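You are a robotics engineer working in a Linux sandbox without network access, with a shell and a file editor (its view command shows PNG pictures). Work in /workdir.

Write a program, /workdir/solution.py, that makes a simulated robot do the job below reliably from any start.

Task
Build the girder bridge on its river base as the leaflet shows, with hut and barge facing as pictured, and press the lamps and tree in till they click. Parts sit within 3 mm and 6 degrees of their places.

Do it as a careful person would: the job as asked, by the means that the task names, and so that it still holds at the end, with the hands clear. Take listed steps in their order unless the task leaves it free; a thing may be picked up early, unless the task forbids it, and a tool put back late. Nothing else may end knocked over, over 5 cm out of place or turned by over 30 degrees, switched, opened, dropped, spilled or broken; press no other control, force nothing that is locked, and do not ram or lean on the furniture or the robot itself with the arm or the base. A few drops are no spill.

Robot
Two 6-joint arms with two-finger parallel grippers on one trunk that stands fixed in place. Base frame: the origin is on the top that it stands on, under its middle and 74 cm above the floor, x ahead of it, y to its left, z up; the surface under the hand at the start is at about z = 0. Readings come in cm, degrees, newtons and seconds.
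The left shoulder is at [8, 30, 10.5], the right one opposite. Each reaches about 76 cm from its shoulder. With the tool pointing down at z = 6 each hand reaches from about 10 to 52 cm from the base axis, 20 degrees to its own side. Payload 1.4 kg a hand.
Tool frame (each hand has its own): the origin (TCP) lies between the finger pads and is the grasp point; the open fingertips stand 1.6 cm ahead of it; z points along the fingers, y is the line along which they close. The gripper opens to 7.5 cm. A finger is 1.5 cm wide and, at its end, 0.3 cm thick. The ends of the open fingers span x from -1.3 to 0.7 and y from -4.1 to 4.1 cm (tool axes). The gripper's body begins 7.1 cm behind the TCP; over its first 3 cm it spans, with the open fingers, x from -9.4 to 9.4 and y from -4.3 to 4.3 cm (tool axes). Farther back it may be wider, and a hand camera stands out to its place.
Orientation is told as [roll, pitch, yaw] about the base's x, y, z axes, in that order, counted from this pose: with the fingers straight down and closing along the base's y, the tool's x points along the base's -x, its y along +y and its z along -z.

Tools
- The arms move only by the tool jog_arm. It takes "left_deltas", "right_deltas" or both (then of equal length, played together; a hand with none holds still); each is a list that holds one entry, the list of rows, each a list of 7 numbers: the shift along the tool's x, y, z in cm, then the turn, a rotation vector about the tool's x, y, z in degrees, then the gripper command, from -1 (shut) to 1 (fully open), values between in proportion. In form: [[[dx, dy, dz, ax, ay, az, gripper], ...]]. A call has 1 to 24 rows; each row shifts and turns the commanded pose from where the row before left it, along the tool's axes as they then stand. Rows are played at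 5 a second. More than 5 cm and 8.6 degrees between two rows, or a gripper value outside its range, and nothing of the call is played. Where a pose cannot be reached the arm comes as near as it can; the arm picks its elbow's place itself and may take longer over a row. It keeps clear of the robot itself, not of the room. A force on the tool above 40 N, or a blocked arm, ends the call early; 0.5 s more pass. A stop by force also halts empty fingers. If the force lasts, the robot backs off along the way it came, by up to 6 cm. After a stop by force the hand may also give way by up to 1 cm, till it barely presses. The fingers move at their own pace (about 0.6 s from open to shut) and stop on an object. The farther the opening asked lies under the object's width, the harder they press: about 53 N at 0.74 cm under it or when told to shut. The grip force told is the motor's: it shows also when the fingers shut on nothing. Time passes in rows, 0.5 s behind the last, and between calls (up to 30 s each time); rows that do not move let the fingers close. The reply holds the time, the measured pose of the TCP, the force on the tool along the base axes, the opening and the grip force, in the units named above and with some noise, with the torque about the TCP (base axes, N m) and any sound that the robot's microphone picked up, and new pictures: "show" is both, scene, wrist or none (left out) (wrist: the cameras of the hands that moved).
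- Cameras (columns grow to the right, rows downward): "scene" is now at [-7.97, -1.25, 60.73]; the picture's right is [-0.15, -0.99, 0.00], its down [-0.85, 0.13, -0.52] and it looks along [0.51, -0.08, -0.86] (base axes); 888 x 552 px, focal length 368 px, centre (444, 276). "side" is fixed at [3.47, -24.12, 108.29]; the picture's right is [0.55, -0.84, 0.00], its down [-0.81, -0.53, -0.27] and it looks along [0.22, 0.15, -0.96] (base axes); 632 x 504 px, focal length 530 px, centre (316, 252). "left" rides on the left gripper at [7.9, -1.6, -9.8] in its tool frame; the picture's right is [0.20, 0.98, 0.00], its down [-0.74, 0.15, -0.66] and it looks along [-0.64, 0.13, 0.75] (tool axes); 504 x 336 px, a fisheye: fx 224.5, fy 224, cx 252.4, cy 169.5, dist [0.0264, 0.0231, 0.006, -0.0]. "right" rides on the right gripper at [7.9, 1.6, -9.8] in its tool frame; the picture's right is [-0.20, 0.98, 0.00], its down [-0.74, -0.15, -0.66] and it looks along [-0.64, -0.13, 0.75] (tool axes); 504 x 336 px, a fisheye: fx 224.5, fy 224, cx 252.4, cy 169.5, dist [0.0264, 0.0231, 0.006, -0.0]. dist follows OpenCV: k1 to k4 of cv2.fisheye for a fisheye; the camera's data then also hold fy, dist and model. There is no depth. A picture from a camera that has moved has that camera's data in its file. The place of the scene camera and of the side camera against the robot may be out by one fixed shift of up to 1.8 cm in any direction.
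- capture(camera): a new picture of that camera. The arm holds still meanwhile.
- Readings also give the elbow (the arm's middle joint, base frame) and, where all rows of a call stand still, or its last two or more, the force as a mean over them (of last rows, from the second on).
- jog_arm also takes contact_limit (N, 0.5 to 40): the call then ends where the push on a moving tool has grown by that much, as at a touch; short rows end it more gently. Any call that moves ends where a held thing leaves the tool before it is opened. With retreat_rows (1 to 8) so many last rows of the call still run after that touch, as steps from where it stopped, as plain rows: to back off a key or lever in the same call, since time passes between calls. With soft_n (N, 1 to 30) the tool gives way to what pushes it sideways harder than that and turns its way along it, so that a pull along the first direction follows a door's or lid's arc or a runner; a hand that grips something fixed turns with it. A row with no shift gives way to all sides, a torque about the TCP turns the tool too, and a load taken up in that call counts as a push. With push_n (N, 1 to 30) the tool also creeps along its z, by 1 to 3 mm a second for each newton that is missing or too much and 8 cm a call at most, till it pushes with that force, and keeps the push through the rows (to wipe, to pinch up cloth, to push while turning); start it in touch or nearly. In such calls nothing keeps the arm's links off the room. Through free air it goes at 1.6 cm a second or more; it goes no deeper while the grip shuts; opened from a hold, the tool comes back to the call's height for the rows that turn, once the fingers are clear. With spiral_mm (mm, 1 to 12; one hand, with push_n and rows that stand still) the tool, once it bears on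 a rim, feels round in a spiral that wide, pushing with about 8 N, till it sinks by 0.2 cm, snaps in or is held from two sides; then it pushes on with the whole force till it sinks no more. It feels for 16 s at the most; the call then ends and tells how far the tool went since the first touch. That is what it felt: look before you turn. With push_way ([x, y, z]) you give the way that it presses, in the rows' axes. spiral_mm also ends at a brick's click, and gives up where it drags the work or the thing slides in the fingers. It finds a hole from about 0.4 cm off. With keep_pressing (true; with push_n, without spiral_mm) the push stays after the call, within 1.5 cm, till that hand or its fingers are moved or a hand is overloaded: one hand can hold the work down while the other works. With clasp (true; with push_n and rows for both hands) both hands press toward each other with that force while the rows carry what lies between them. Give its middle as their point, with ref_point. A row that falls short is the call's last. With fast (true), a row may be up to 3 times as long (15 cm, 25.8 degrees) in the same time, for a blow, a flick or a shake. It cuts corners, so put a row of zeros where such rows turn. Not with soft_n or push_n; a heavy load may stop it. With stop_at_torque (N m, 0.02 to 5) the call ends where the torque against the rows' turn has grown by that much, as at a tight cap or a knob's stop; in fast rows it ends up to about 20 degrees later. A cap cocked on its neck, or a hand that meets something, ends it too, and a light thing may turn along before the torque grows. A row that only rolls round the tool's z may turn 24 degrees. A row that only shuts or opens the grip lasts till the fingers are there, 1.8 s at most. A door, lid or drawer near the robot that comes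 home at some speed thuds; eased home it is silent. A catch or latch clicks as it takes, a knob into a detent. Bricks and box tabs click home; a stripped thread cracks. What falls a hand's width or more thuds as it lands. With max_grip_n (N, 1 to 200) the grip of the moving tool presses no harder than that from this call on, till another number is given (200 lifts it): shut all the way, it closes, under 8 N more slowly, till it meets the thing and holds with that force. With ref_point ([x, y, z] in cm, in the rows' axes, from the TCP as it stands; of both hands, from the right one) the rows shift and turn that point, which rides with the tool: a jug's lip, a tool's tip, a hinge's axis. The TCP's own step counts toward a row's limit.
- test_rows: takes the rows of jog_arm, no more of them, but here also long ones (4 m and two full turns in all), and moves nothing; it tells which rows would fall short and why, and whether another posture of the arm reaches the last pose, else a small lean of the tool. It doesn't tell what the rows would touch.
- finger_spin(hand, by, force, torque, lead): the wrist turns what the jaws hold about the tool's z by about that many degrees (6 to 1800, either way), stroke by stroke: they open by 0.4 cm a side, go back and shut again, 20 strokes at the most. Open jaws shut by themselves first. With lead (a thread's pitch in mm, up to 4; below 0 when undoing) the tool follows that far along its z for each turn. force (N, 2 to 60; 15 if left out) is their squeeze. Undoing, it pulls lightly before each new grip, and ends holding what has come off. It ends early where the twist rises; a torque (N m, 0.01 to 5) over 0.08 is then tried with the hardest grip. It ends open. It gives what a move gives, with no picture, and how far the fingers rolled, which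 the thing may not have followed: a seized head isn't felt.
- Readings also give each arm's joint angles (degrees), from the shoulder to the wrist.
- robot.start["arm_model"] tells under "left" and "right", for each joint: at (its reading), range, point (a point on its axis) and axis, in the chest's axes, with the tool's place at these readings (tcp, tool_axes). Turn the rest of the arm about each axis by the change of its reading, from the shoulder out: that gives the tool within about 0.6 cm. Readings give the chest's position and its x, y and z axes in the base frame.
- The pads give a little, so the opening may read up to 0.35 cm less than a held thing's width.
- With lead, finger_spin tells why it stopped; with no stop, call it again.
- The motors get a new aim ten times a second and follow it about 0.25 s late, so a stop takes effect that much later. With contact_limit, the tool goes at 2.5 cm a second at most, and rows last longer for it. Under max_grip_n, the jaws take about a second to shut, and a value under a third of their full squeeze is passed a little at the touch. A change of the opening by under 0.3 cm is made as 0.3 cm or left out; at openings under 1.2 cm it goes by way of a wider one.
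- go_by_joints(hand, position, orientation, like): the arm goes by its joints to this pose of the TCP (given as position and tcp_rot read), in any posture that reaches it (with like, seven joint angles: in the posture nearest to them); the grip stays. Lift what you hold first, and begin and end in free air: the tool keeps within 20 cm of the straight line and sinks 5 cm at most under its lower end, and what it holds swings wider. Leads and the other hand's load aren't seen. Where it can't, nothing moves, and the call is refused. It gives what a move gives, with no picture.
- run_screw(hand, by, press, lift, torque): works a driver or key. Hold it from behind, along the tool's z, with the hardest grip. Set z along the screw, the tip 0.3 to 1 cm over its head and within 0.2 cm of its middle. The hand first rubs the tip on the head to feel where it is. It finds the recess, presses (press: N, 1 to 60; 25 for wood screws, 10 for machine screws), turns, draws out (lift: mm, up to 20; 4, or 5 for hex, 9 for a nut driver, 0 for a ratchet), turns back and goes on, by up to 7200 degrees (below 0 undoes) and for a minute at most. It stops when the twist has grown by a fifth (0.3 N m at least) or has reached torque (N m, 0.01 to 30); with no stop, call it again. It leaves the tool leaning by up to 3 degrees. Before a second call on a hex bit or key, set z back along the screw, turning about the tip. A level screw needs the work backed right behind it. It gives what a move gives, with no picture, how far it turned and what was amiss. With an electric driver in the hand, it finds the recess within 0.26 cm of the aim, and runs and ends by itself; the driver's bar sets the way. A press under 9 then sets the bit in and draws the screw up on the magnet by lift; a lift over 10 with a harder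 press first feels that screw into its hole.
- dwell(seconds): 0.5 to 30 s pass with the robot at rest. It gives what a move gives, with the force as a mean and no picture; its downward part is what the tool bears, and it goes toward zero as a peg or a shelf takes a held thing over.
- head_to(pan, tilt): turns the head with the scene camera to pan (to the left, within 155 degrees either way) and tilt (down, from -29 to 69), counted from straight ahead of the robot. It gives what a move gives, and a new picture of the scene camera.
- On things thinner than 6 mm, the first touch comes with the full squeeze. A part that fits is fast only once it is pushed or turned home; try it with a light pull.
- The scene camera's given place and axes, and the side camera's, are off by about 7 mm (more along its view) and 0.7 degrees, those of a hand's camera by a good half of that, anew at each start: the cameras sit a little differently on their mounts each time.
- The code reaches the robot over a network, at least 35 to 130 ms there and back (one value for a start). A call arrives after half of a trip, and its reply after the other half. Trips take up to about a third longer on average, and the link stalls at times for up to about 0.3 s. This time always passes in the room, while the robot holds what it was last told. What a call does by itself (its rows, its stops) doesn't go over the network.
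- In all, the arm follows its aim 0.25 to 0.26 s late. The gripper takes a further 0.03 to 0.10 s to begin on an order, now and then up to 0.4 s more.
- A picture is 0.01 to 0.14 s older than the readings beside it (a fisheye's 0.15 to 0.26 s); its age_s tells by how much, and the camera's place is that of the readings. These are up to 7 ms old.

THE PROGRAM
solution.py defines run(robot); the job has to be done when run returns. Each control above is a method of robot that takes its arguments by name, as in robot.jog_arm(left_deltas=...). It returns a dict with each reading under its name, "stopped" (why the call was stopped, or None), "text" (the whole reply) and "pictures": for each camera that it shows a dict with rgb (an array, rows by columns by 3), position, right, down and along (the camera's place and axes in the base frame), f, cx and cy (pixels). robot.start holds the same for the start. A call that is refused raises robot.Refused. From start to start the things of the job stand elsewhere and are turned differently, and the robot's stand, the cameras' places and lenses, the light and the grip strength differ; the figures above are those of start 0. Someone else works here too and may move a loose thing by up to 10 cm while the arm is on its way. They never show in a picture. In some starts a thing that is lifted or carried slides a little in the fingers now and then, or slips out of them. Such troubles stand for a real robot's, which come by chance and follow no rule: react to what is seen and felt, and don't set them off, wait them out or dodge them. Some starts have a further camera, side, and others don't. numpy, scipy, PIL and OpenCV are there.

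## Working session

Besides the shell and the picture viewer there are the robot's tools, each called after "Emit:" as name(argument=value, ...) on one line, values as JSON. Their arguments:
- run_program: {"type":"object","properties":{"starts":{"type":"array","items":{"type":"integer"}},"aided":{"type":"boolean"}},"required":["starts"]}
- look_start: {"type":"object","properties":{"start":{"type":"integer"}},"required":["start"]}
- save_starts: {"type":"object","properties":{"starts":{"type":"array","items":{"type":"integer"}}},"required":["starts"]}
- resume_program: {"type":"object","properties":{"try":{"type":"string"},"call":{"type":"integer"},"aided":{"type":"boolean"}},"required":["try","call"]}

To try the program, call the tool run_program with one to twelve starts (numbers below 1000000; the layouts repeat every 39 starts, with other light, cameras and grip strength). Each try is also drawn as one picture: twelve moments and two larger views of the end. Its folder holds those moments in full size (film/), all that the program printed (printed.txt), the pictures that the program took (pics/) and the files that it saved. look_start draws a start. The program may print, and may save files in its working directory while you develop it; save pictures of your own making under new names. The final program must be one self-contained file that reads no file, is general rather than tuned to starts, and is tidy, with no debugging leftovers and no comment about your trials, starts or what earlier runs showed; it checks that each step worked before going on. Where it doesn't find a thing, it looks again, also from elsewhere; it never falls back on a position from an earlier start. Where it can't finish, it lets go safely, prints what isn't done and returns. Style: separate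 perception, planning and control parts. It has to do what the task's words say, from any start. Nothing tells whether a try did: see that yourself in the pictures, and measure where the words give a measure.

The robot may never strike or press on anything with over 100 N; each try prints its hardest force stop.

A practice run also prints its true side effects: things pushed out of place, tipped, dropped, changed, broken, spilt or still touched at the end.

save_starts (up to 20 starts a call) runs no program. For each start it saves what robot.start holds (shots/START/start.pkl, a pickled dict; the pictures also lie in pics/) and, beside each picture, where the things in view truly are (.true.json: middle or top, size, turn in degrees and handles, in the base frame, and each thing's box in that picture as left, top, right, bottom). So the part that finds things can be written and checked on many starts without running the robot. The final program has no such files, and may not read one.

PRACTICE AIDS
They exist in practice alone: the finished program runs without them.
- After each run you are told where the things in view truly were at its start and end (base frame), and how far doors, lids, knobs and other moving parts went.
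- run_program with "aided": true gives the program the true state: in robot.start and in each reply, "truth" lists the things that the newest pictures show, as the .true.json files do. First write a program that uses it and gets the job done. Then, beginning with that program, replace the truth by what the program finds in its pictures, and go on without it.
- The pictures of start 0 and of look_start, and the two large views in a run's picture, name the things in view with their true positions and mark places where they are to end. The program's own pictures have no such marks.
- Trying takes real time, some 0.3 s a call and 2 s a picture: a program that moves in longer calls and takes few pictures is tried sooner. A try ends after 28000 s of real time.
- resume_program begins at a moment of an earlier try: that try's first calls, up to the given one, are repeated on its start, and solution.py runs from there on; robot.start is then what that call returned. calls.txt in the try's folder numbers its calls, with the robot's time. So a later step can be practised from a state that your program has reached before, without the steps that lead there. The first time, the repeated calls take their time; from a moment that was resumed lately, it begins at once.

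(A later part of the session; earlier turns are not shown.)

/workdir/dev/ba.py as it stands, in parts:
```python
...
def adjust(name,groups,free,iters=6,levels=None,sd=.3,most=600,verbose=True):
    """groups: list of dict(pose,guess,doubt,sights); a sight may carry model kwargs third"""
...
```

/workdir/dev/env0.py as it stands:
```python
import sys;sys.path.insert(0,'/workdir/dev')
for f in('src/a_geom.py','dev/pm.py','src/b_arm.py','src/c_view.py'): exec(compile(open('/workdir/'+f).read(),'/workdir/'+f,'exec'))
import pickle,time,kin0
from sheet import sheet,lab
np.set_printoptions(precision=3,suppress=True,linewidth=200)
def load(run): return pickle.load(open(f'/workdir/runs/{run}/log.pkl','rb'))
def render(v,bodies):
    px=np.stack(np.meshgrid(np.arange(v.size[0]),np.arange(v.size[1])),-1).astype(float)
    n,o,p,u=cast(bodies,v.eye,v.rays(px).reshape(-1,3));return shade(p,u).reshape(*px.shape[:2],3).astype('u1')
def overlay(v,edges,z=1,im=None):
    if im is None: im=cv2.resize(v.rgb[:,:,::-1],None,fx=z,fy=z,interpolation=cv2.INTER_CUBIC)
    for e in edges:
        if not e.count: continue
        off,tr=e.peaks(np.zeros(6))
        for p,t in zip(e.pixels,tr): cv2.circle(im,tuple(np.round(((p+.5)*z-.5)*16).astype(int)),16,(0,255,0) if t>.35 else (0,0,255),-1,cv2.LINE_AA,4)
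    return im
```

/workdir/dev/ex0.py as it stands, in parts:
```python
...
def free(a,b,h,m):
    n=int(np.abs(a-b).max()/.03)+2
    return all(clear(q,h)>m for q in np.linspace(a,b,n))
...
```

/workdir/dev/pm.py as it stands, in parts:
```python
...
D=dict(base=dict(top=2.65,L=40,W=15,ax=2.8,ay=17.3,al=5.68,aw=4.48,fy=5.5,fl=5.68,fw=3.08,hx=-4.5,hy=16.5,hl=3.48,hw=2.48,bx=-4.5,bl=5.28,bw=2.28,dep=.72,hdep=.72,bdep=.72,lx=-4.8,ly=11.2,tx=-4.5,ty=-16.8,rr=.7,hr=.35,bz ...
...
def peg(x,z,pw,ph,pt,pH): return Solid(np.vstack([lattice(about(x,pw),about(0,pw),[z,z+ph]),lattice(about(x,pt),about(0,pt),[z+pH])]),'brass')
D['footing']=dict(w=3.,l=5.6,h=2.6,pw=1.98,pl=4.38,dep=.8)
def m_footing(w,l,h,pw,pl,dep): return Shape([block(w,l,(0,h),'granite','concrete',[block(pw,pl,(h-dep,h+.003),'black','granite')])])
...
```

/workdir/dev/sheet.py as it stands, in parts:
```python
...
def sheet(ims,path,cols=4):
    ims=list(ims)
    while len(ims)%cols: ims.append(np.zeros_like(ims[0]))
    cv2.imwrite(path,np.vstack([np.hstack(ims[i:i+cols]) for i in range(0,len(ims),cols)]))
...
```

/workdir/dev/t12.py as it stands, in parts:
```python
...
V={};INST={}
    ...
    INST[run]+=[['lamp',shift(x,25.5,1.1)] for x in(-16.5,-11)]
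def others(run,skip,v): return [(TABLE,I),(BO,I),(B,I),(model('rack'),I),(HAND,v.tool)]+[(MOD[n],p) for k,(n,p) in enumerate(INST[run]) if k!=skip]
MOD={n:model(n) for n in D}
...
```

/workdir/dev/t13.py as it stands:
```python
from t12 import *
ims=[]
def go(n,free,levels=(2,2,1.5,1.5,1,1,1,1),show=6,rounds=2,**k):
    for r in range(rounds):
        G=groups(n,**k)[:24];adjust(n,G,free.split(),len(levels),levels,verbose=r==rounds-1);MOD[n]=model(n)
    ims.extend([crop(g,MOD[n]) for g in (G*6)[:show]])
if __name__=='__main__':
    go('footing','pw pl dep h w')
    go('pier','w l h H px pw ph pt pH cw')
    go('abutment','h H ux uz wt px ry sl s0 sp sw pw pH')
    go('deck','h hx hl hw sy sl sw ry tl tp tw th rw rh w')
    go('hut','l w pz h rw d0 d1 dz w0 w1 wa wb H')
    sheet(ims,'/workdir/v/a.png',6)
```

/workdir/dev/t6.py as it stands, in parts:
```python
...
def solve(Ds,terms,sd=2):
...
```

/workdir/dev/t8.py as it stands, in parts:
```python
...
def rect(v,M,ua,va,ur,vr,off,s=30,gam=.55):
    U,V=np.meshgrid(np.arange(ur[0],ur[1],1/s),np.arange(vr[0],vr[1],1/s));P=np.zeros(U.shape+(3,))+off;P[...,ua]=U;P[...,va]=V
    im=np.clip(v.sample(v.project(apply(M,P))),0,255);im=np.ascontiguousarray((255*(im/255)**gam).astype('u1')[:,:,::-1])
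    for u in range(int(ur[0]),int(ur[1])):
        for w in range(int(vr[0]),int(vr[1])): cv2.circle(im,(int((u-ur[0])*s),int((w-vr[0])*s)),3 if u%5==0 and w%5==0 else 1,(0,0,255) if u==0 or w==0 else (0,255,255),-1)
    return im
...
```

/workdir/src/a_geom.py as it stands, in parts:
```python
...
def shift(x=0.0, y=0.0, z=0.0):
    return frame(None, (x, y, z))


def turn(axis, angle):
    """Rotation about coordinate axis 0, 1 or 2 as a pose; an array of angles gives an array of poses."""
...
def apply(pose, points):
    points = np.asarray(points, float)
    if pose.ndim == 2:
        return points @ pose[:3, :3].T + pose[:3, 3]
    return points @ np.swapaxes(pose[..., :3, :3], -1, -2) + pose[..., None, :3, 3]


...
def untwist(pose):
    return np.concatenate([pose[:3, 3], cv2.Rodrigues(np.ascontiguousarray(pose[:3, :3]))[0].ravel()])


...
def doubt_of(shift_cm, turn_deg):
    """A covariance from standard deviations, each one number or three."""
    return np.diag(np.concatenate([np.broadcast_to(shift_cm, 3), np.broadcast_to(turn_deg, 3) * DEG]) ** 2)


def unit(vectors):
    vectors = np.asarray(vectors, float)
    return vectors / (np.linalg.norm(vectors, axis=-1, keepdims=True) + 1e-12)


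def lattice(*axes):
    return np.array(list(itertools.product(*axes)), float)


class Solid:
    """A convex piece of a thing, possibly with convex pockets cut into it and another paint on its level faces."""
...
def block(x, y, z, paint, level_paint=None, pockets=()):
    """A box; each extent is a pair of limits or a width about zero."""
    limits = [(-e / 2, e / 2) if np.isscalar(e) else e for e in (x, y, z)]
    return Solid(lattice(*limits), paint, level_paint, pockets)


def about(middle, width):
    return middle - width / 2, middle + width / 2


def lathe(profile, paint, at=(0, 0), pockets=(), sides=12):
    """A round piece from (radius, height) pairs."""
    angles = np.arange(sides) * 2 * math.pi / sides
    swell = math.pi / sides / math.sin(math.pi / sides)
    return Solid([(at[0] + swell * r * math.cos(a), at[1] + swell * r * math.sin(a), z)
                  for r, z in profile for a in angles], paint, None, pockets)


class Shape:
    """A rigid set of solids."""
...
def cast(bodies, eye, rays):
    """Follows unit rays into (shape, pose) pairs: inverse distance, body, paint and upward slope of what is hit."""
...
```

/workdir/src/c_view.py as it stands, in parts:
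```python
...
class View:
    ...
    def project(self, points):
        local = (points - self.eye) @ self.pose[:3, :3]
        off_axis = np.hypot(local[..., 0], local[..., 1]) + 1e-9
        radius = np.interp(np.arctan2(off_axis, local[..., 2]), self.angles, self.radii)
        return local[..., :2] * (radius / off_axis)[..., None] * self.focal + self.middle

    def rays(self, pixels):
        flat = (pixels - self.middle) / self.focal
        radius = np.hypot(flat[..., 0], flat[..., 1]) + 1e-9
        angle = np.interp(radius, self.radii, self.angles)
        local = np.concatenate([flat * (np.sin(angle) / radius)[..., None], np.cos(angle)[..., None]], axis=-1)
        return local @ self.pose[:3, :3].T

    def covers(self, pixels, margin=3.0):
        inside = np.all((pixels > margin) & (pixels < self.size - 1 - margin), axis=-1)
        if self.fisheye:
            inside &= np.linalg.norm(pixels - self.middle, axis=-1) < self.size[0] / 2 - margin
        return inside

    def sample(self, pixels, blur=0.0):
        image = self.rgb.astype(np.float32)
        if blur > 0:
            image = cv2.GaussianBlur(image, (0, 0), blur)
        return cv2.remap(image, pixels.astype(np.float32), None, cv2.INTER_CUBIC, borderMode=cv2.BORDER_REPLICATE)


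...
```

View /workdir/v/a.png

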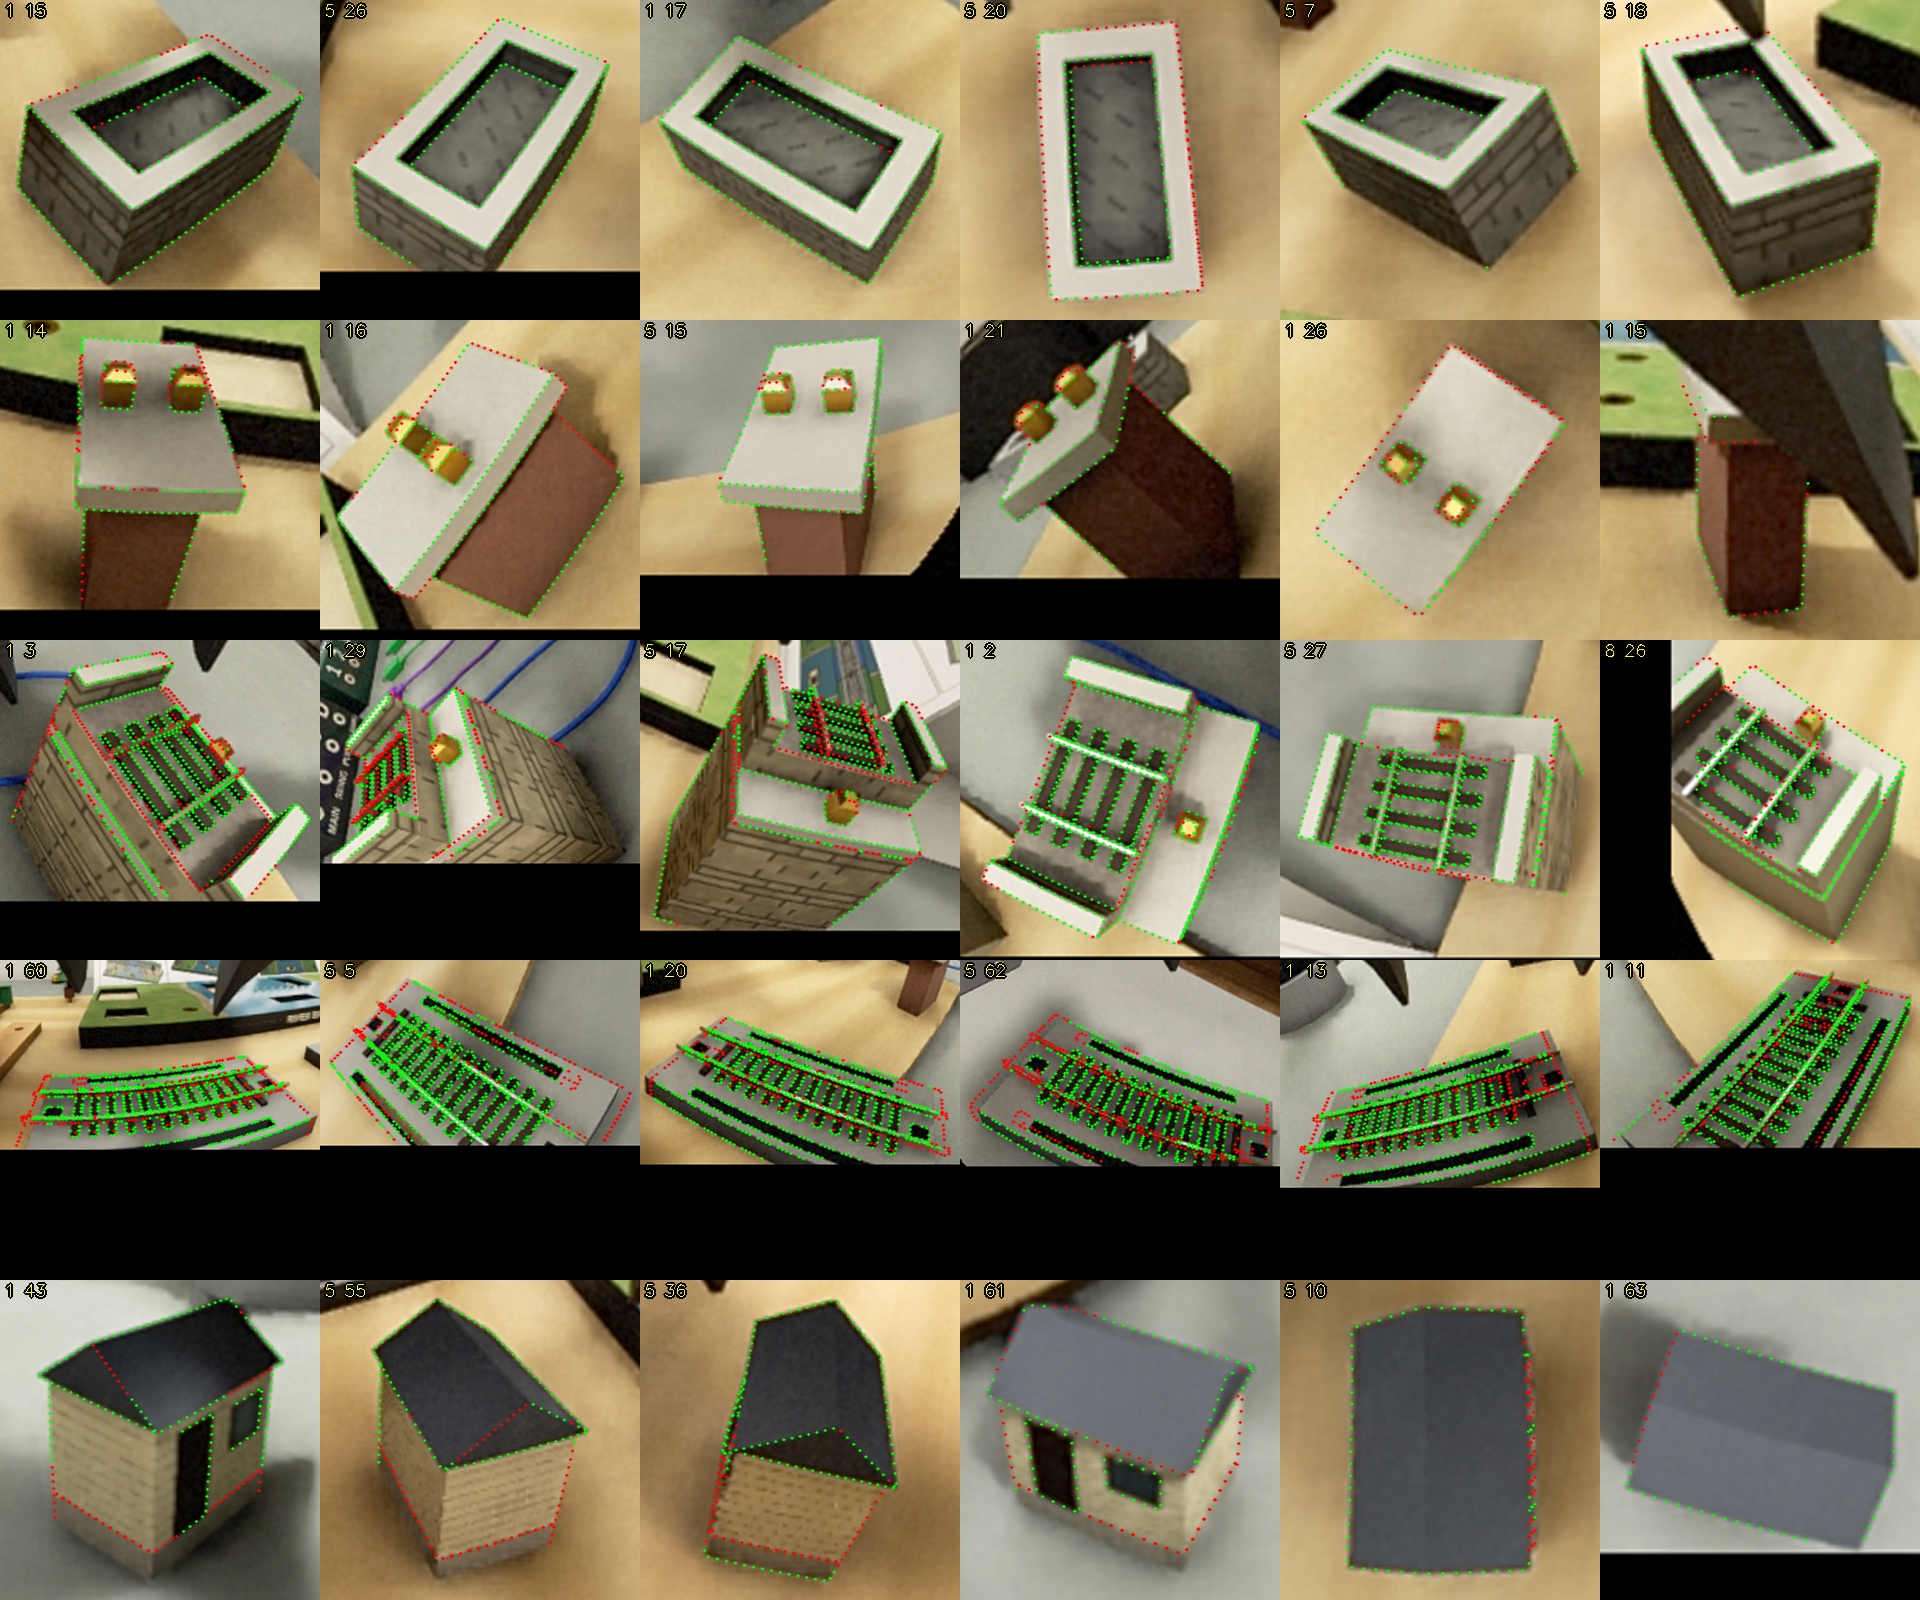

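```bash
cd /workdir/dev && cat > t14.py <<'E'
from t12 import *
from t8 import rect
def get(run,i): return [v for v in V[run] if v.name.endswith(f' {i}')][0]
def tri(obs):
    A=np.zeros((3,3));b=np.zeros(3)
    for v,p in obs: d=v.rays(np.array(p,float));P=np.eye(3)-np.outer(d,d);A+=P;b+=P@v.eye
    return np.linalg.solve(A,b)
def px(x,y): # from the crops2 sheet (displayed 1876 wide)
    x=x*1932/1876%483;y=y*1932/1876%289;return 393.5-x/1.7,169.5-y/1.7
r1='004_start1';r5='004_start5'
tt=tri([(get(r1,34),px(1145,959)),(get(r1,39),px(1622,940)),(get(r1,52),px(251,1244))]);print('tree tip',tt)
t5=tri([(get(r5,47),px(1120,1616)),(get(r5,51),px(1592,1592))]);print('tree5',t5)
bow=tri([(get(r1,51),px(233,992)),(get(r1,53),px(615,964))]);cab=tri([(get(r1,51),px(215,912)),(get(r1,53),px(682,1073))]);print('bow',bow,'cab',cab)
la=tri([(get(r1,36),px(695,1252)),(get(r1,45),px(1216,1370)),(get(r1,62),px(1652,1288)),(get(r1,41),px(746,343))]);print('lamp',la)
a=np.arctan2(*(bow-cab)[1::-1]);BP=shift(*cab[:2])@turn(2,a)@shift(1.85);print(untwist(BP))
def face(v,p): return shift(*p[:2])@turn(2,np.arctan2(*(v.eye-p)[1::-1]))
F=np.diag([1,1,-1,1.]);ims=[]
dk=[p for n,p in INST[r1] if n=='deck']
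v=get(r1,37);p=min(dk,key=lambda p:np.linalg.norm(p[:3,3]-v.eye))
ims.append(rect(v,p,0,1,(-6,6),(-6,6),[0,0,1.1],40))
ims.append(rect(get(r1,39),face(get(r1,39),tt)@shift(z=.9)@F,1,2,(-6,6),(-10,2),0,40))
ims.append(rect(get(r1,41),face(get(r1,41),la-[5.5,0,0])@shift(z=.9)@F,1,2,(-6,6),(-10,2),0,40))
ims.append(rect(get(r5,59),face(get(r5,59),la)@shift(z=.9)@F,1,2,(-6,6),(-10,2),0,40))
ims.append(rect(get(r1,53),BP,0,1,(-6,6),(-6,6),[0,0,1.8],40))
ims.append(rect(get(r1,50),BP@F,0,2,(-6,6),(-8,4),[0,-1,0],40))
ims.append(rect(get(r1,42),shift(-16.5,35.2,1)@F,1,2,(-6,6),(-8,4),[-.35,0,0],40))
ims.append(rect(get(r5,33),shift(-12.7,35.2,1)@F,1,2,(-6,6),(-8,4),[-.35,0,0],40))
ims.append(rect(get(r5,61),shift(-20,20),0,1,(-2,22),(0,24),[0,0,1.8],20))
ims.append(rect(get(r1,45),shift(-20,20),0,1,(-2,22),(0,24),[0,0,1.8],20))
ims.append(rect(get(r5,47),shift(0,30),0,1,(-12,12),(-10,14),[0,0,1.8],20))
ims.append(rect(get(r1,51),BP@F,1,2,(-6,6),(-8,4),[2.6,0,0],40))
sheet(ims,'/workdir/v/a.png',4)
E
time python t14.py
```

```text
tree tip [ 6.19  23.566  8.864]
tree5 [ 7.673 33.19   8.968]
bow [23.438 30.79   1.452] cab [28.641 29.574  2.619]
lamp [-11.04   25.548   8.543]
[26.84  29.995  0.     0.     0.     2.912]
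real	0m1.180s
user	0m0.887s
sys	0m0.292s
```

View /workdir/v/a.png

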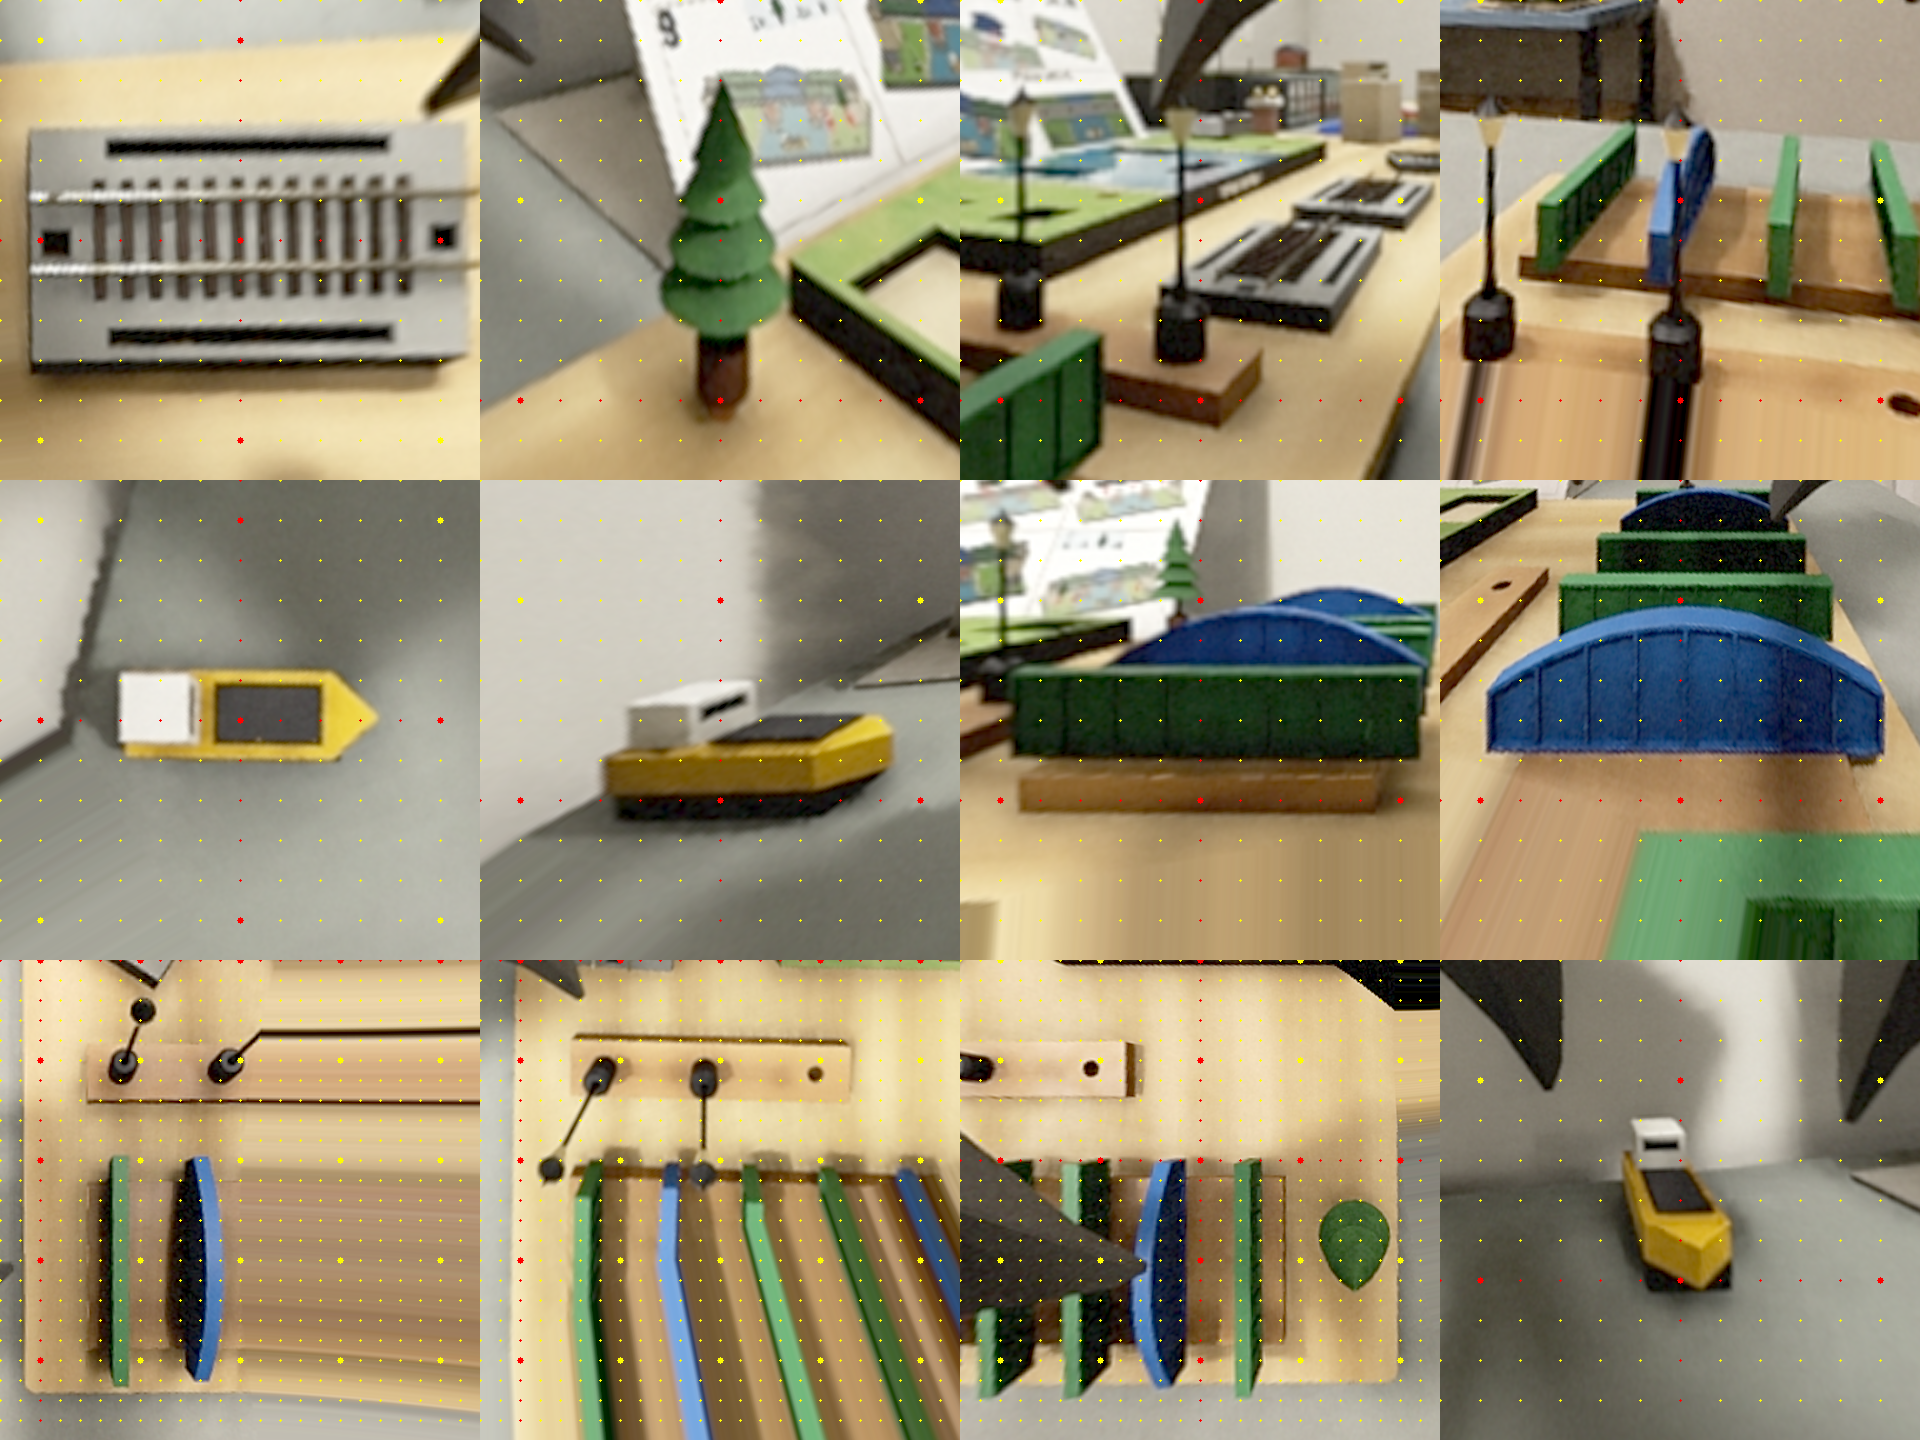

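```bash
cd /workdir/dev && python - <<'E'
s=open('pm.py').read();s=s[:s.index("D['footing']")]
s+='''def foot(w,l,h,paint,level=None,pockets=(),c=.13): return Solid(np.vstack([lattice(about(0,w-2*c),about(0,l-2*c),[0]),lattice(about(0,w),about(0,l),[c,h])]),paint,level,pockets)
D['footing']=dict(w=3.,l=5.6,h=2.6,pw=1.9,pl=4.3,dep=.8,c=.13)
def m_footing(w,l,h,pw,pl,dep,c): return Shape([foot(w,l,h,'granite','concrete',[block(pw,pl,(h-dep,h+.003),'black','granite')],c)])
D['pier']=dict(w=1.8,l=4.2,h=4.45,cw=2.8,cl=5.,H=5.,px=.7,pw=.6,ph=.65,pt=.33,pH=.8,c=.13)
def m_pier(w,l,h,cw,cl,H,px,c,**k): return Shape([foot(w,l,h,'brick',c=c),block(cw,cl,(h,H),'concrete'),peg(px,H,**k),peg(-px,H,**k)])
D['abutment']=dict(w=4.4,l=5.6,h=6.43,H=6.8,ux=.7,uz=7.85,wt=.5,Z=8.7,px=1.5,pw=.6,ph=.65,pt=.33,pH=.8,ry=.875,sl=2.9,s0=-1.84,sp=.725,sw=.3,c=.13,rh=.4)
def m_abutment(w,l,h,H,ux,uz,wt,Z,px,ry,sl,s0,sp,sw,c,rh,**k):
    X=(-w/2,ux);S=[foot(w,l,h,'stone',c=c),block(w,l,(h,H),'concrete'),block(X,l,(H,uz),'stone','ballast'),peg(px,H,**k)]
    for s in(1,-1): S+=[block(X,about(s*(l-wt)/2,wt),(uz,Z),'stone','concrete'),block(X,about(s*ry,.12),(uz+.15,uz+rh),'rail')]
    return Shape(S+[block(about(s0+i*sp,sw),sl,(uz,uz+.15),'sleeper') for i in range(4)])
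D['deck']=dict(l=10.9,w=5.8,h=1.,hx=4.8,hl=.72,hw=.7,sy=2.35,sl=7.0,sw=.48,ry=.875,tl=2.9,tp=.685,tw=.3,th=.15,rw=.12,rh=.4,dep=.95)
def m_deck(l,w,h,hx,hl,hw,sy,sl,sw,ry,tl,tp,tw,th,rw,rh,dep):
    P=[block(about(s*hx,hl),hw,(-.003,h+.003),'steel') for s in(1,-1)]+[block(sl,about(s*sy,sw),(-.003,h+.003),'steel','black') for s in(1,-1)]
    return Shape([block(l,w,(0,h),'steel',None,P)]+[block(l,about(s*ry,rw),(h+th,h+rh),'rail') for s in(1,-1)]+[block(about((i-.5)*tp,tw),tl,(h,h+th),'sleeper') for i in range(-5,7)])
D['straight']=dict(l=10.4,w=.7,z0=1.,H=3.,tl=6.9,tw=.4)
def m_straight(l,w,z0,H,tl,tw): return Shape([block(l,w,(z0,H),'green'),foot(tl,tw,z0,'green')])
D['bowed']=dict(l=10.4,w=.7,z0=1.,H=4.2,e=2.4,tl=6.9,tw=.4,c=0.)
def m_bowed(l,w,z0,H,e,tl,tw,c): return Shape([Solid([(u*l/2,y,z) for y in about(0,w) for u,z in[(1,z0),(-1,z0)]+[(u,H-(H-e)*u*u+c*u*u*(1-u*u)) for u in np.linspace(-1,1,11)]],'blue'),foot(tl,tw,z0,'blue')])
D['hut']=dict(l=3.4,w=2.4,pz=.8,h=3.2,rl=3.7,rw=2.7,H=4.2,d0=-1.2,d1=-.3,dz=2.9,w0=.3,w1=1.3,wa=1.87,wb=2.8)
def m_hut(l,w,pz,h,rl,rw,H,d0,d1,dz,w0,w1,wa,wb):
    Y=(-w/2-.02,-w/2+.1)
    return Shape([foot(l,w,pz,'concrete'),block(l,w,(pz,h),'planks'),Solid(np.vstack([lattice(about(0,rl),about(0,rw),[h]),lattice(about(0,rl),[0],[H])]),'slate'),block((d0,d1),Y,(pz,dz),'sleeper'),block((w0,w1),Y,(wa,wb),'slate')])
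D['barge']=dict(l=5.2,w=2.2,kz=.8,x0=-2.9,x1=2.4,x2=3.5,hw=2.2,hz=1.7,c0=-2.7,c1=-1.,cw=1.6,H=2.95,k0=-.6,k1=2.0,kw=1.5,kh=1.85,bz=2.,bx=2.4,b0=.9)
def m_barge(l,w,kz,x0,x1,x2,hw,hz,c0,c1,cw,H,k0,k1,kw,kh,bz,bx,b0):
    return Shape([foot(l,w,kz,'black'),Solid(np.vstack([lattice((x0,x1),about(0,hw),(kz,hz)),lattice([x2],[0],(b0,hz))]),'yellow'),block((c0,c1),cw,(hz,H),'white'),block((k0,k1),kw,(hz,kh),'black')])
D['tree']=dict(pr=.35,pz=.7,tr=.62,z0=2.6,r0=1.5,z1=3.9,r1=1.3,z2=5.,r2=1.08,H=8.,a0=5.6,a1=6.8)
def m_tree(pr,pz,tr,z0,r0,z1,r1,z2,r2,H,a0,a1): return Shape([lathe([(pr,0),(pr,pz)],'bark'),lathe([(tr,pz),(tr,z0)],'bark')]+[lathe([(r,z),(.02,a)],'fir') for r,z,a in((r0,z0,a0),(r1,z1,a1),(r2,z2,H))])
D['lamp']=dict(pr=.33,pz=.9,fr=.62,fz=2.2,sr=.13,sz=6.15,g0=.2,g1=.38,gz=7.,cr=.5,H=7.45)
def m_lamp(pr,pz,fr,fz,sr,sz,g0,g1,gz,cr,H): return Shape([lathe([(pr,0),(pr,pz)],'black'),lathe([(fr,pz),(fr,fz)],'black'),lathe([(sr,fz),(sr,sz)],'black'),lathe([(g0,sz),(g1,gz)],'glass'),lathe([(cr,gz),(.03,H)],'black')])
D['rack']=dict(x0=-18.2,x1=4.2,y0=30.9,y1=39.4,z=2.,a0=-18.2,a1=-3.8,b0=24.1,b1=26.9,hz=2.,hx=-5.5,hy=25.5,hr=.38)
def m_rack(x0,x1,y0,y1,z,a0,a1,b0,b1,hz,hx,hy,hr): return Shape([block((x0,x1),(y0,y1),(.9,z),'beech'),block((a0,a1),(b0,b1),(.9,hz),'beech'),lathe([(hr,hz-.1),(hr,hz+.01)],'black',(hx,hy))])
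'''
open('pm.py','w').write(s)
s=open('t12.py').read()
s=s.replace("def others","INST['004_start1']+=[['tree',shift(6.19,23.57,.9)],['barge',shift(26.84,30)@turn(2,2.912)]];INST['004_start5']+=[['tree',shift(7.67,33.19,.9)]]\ndef others",1);open('t12.py','w').write(s)
E
cat > t15.py <<'E'
from t13 import *
import t12
go('footing','pw pl dep c w',show=0);go('pier','w l h c px',show=0);go('abutment','c h H uz rh',show=0)
go('deck','h hx hl hw sy sl sw ry tl tp tw th rw rh w',levels=(1.5,1,1,1,1),sd=(.25,.6))
go('straight','w z0',show=3);go('bowed','w z0 e c',show=3)
go('barge','kz x0 x1 x2 hz c0 c1 cw H k0 k1 kw kh b0',d=30,sd=(.25,1.5))
go('tree','pz tr z0 r0 z1 r1 z2 r2 H a0 a1 pr',d=26)
go('lamp','fr fz sr sz g0 g1 gz cr H')
sheet(ims,'/workdir/v/a.png',6)
for name,free in(('rack','x0 x1 y0 y1 z a0 a1 b0 b1 hz hx hy hr'),('board','x0 x1 y0 y1 z')):
    G=[]
    for run in V:
        for v in V[run][::2]:
            o=others(run,-1,v);o.pop(3 if name=='rack' else 1)
            if run[2]=='5' or name=='rack': G.append(dict(pose=I,guess=I,doubt=doubt_of(.12,.1),sights=[(v,o)]))
    adjust(name,G,free.split(),6,(3,2,1.5,1,1,1))
E
time python t15.py
```

```text
footing q 0.723 pw=1.892(6), pl=4.298(8), dep=0.778(7), c=0.162(11), w=2.982(6)
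pier q 0.571 w=1.784(11), l=4.183(15), h=4.455(6), c=0.174(19), px=0.695(3)
abutment q 0.565 c=0.148(18), h=6.451(5), H=6.825(4), uz=7.837(3), rh=0.418(5)
deck q 0.611 h=0.985(9), hx=4.819(5), hl=0.752(9), hw=0.680(10), sy=2.360(3), sl=7.120(11), sw=0.478(4), ry=0.878(2), tl=2.881(5), tp=0.682(0), tw=0.288(2), th=0.198(2), rw=0.120(3), rh=0.446(3), w=5.823(7)
straight q 0.601 w=0.697(5), z0=0.835(14)
bowed q 0.612 w=0.714(4), z0=0.832(16), e=2.398(9), c=-0.019(26)
topology b0
barge q 0.486 kz=0.635(102), x0=-2.794(65), x1=2.335(41), x2=3.566(42), hz=1.574(99), c0=-2.541(49), c1=-0.947(47), cw=1.592(23), H=2.714(99), k0=-0.559(41), k1=2.106(36), kw=1.502(17), kh=1.775(99), b0=0.583(112)
tree q 0.558 pz=0.763(53), tr=0.679(7), z0=3.206(47), r0=1.588(7), z1=4.304(47), r1=1.339(8), z2=5.393(46), r2=1.087(7), H=8.504(48), a0=5.258(115), a1=6.294(99), pr=0.349(26)
lamp q 0.553 fr=0.675(3), fz=2.052(20), sr=0.117(3), sz=6.076(178), g0=0.131(56), g1=0.396(12), gz=6.997(20), cr=0.456(4), H=7.466(24)
rack q 0.542 x0=-17.980(27), x1=4.098(22), y0=31.052(24), y1=39.472(30), z=1.730(8), a0=-17.706(21), a1=-3.784(20), b0=24.135(22), b1=26.954(23), hz=1.728(7), hx=-5.499(23), hy=25.540(25), hr=0.400(7)
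board q 0.396 x0=-20.912(36), x1=9.890(33), y0=-41.892(89), y1=41.911(86), z=0.938(41)
real	0m27.502s
user	0m27.323s
sys	0m0.172s
```

View /workdir/v/a.png

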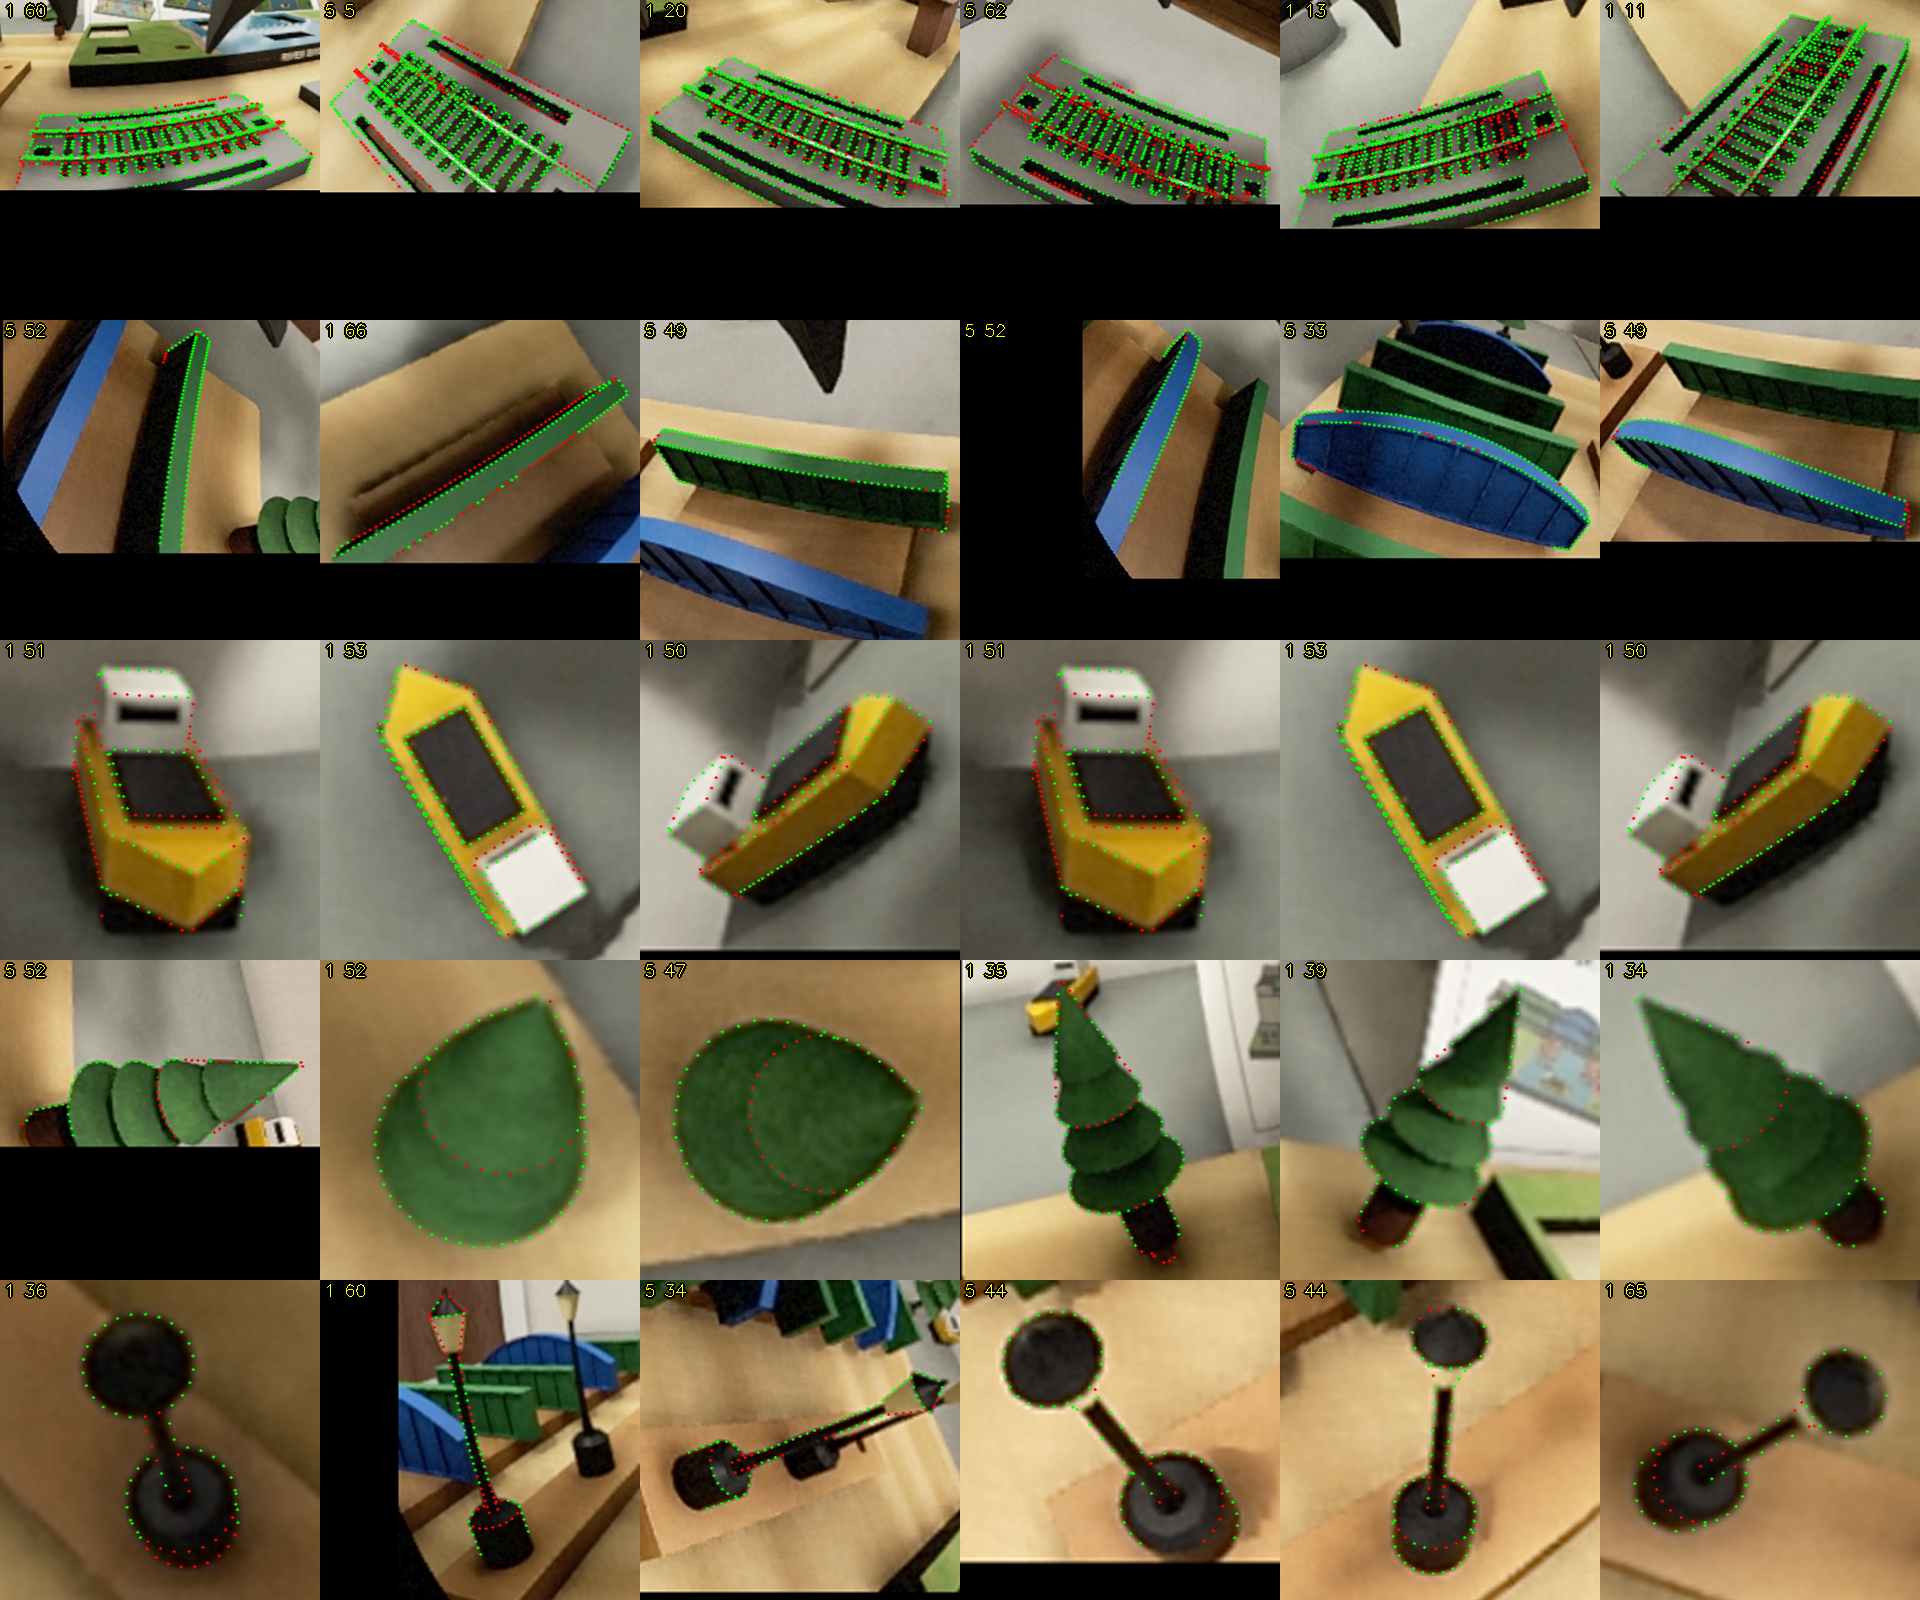

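```bash
cd /workdir/dev && cat > t16.py <<'E'
from t12 import *
F=shift(10.3,0,0)@turn(1,15*DEG)@np.diag([1,-1,-1,1.])
def rect(v,ur,vr,s):
    U,W=np.meshgrid(np.arange(ur[0],ur[1],1/s),np.arange(vr[0],vr[1],1/s));P=np.zeros(U.shape+(3,));P[...,1]=U;P[...,2]=W
    im=np.clip(v.sample(v.project(apply(F,P))),0,255);return lab((255*(im/255)**.6).astype('u1')[:,:,::-1],v.name)
c=apply(F,[0,2,-6]);ims=[]
for run in V:
    vs=[v for v in V[run] if v.covers(v.project(c),25) and cast([(HAND,v.tool)],v.eye,unit(c-v.eye)[None])[1][0]<0]
    vs.sort(key=lambda v:np.linalg.norm(v.eye-c)/abs(unit(v.eye-c)@F[:3,0]))
    ims+=[rect(v,(-10,22),(-13,1),30) for v in vs[:2 if run=='004_start1' else 1]]
sheet(ims,'/workdir/v/a.png',2)
E
python t16.py
```

```text
(no output)
```

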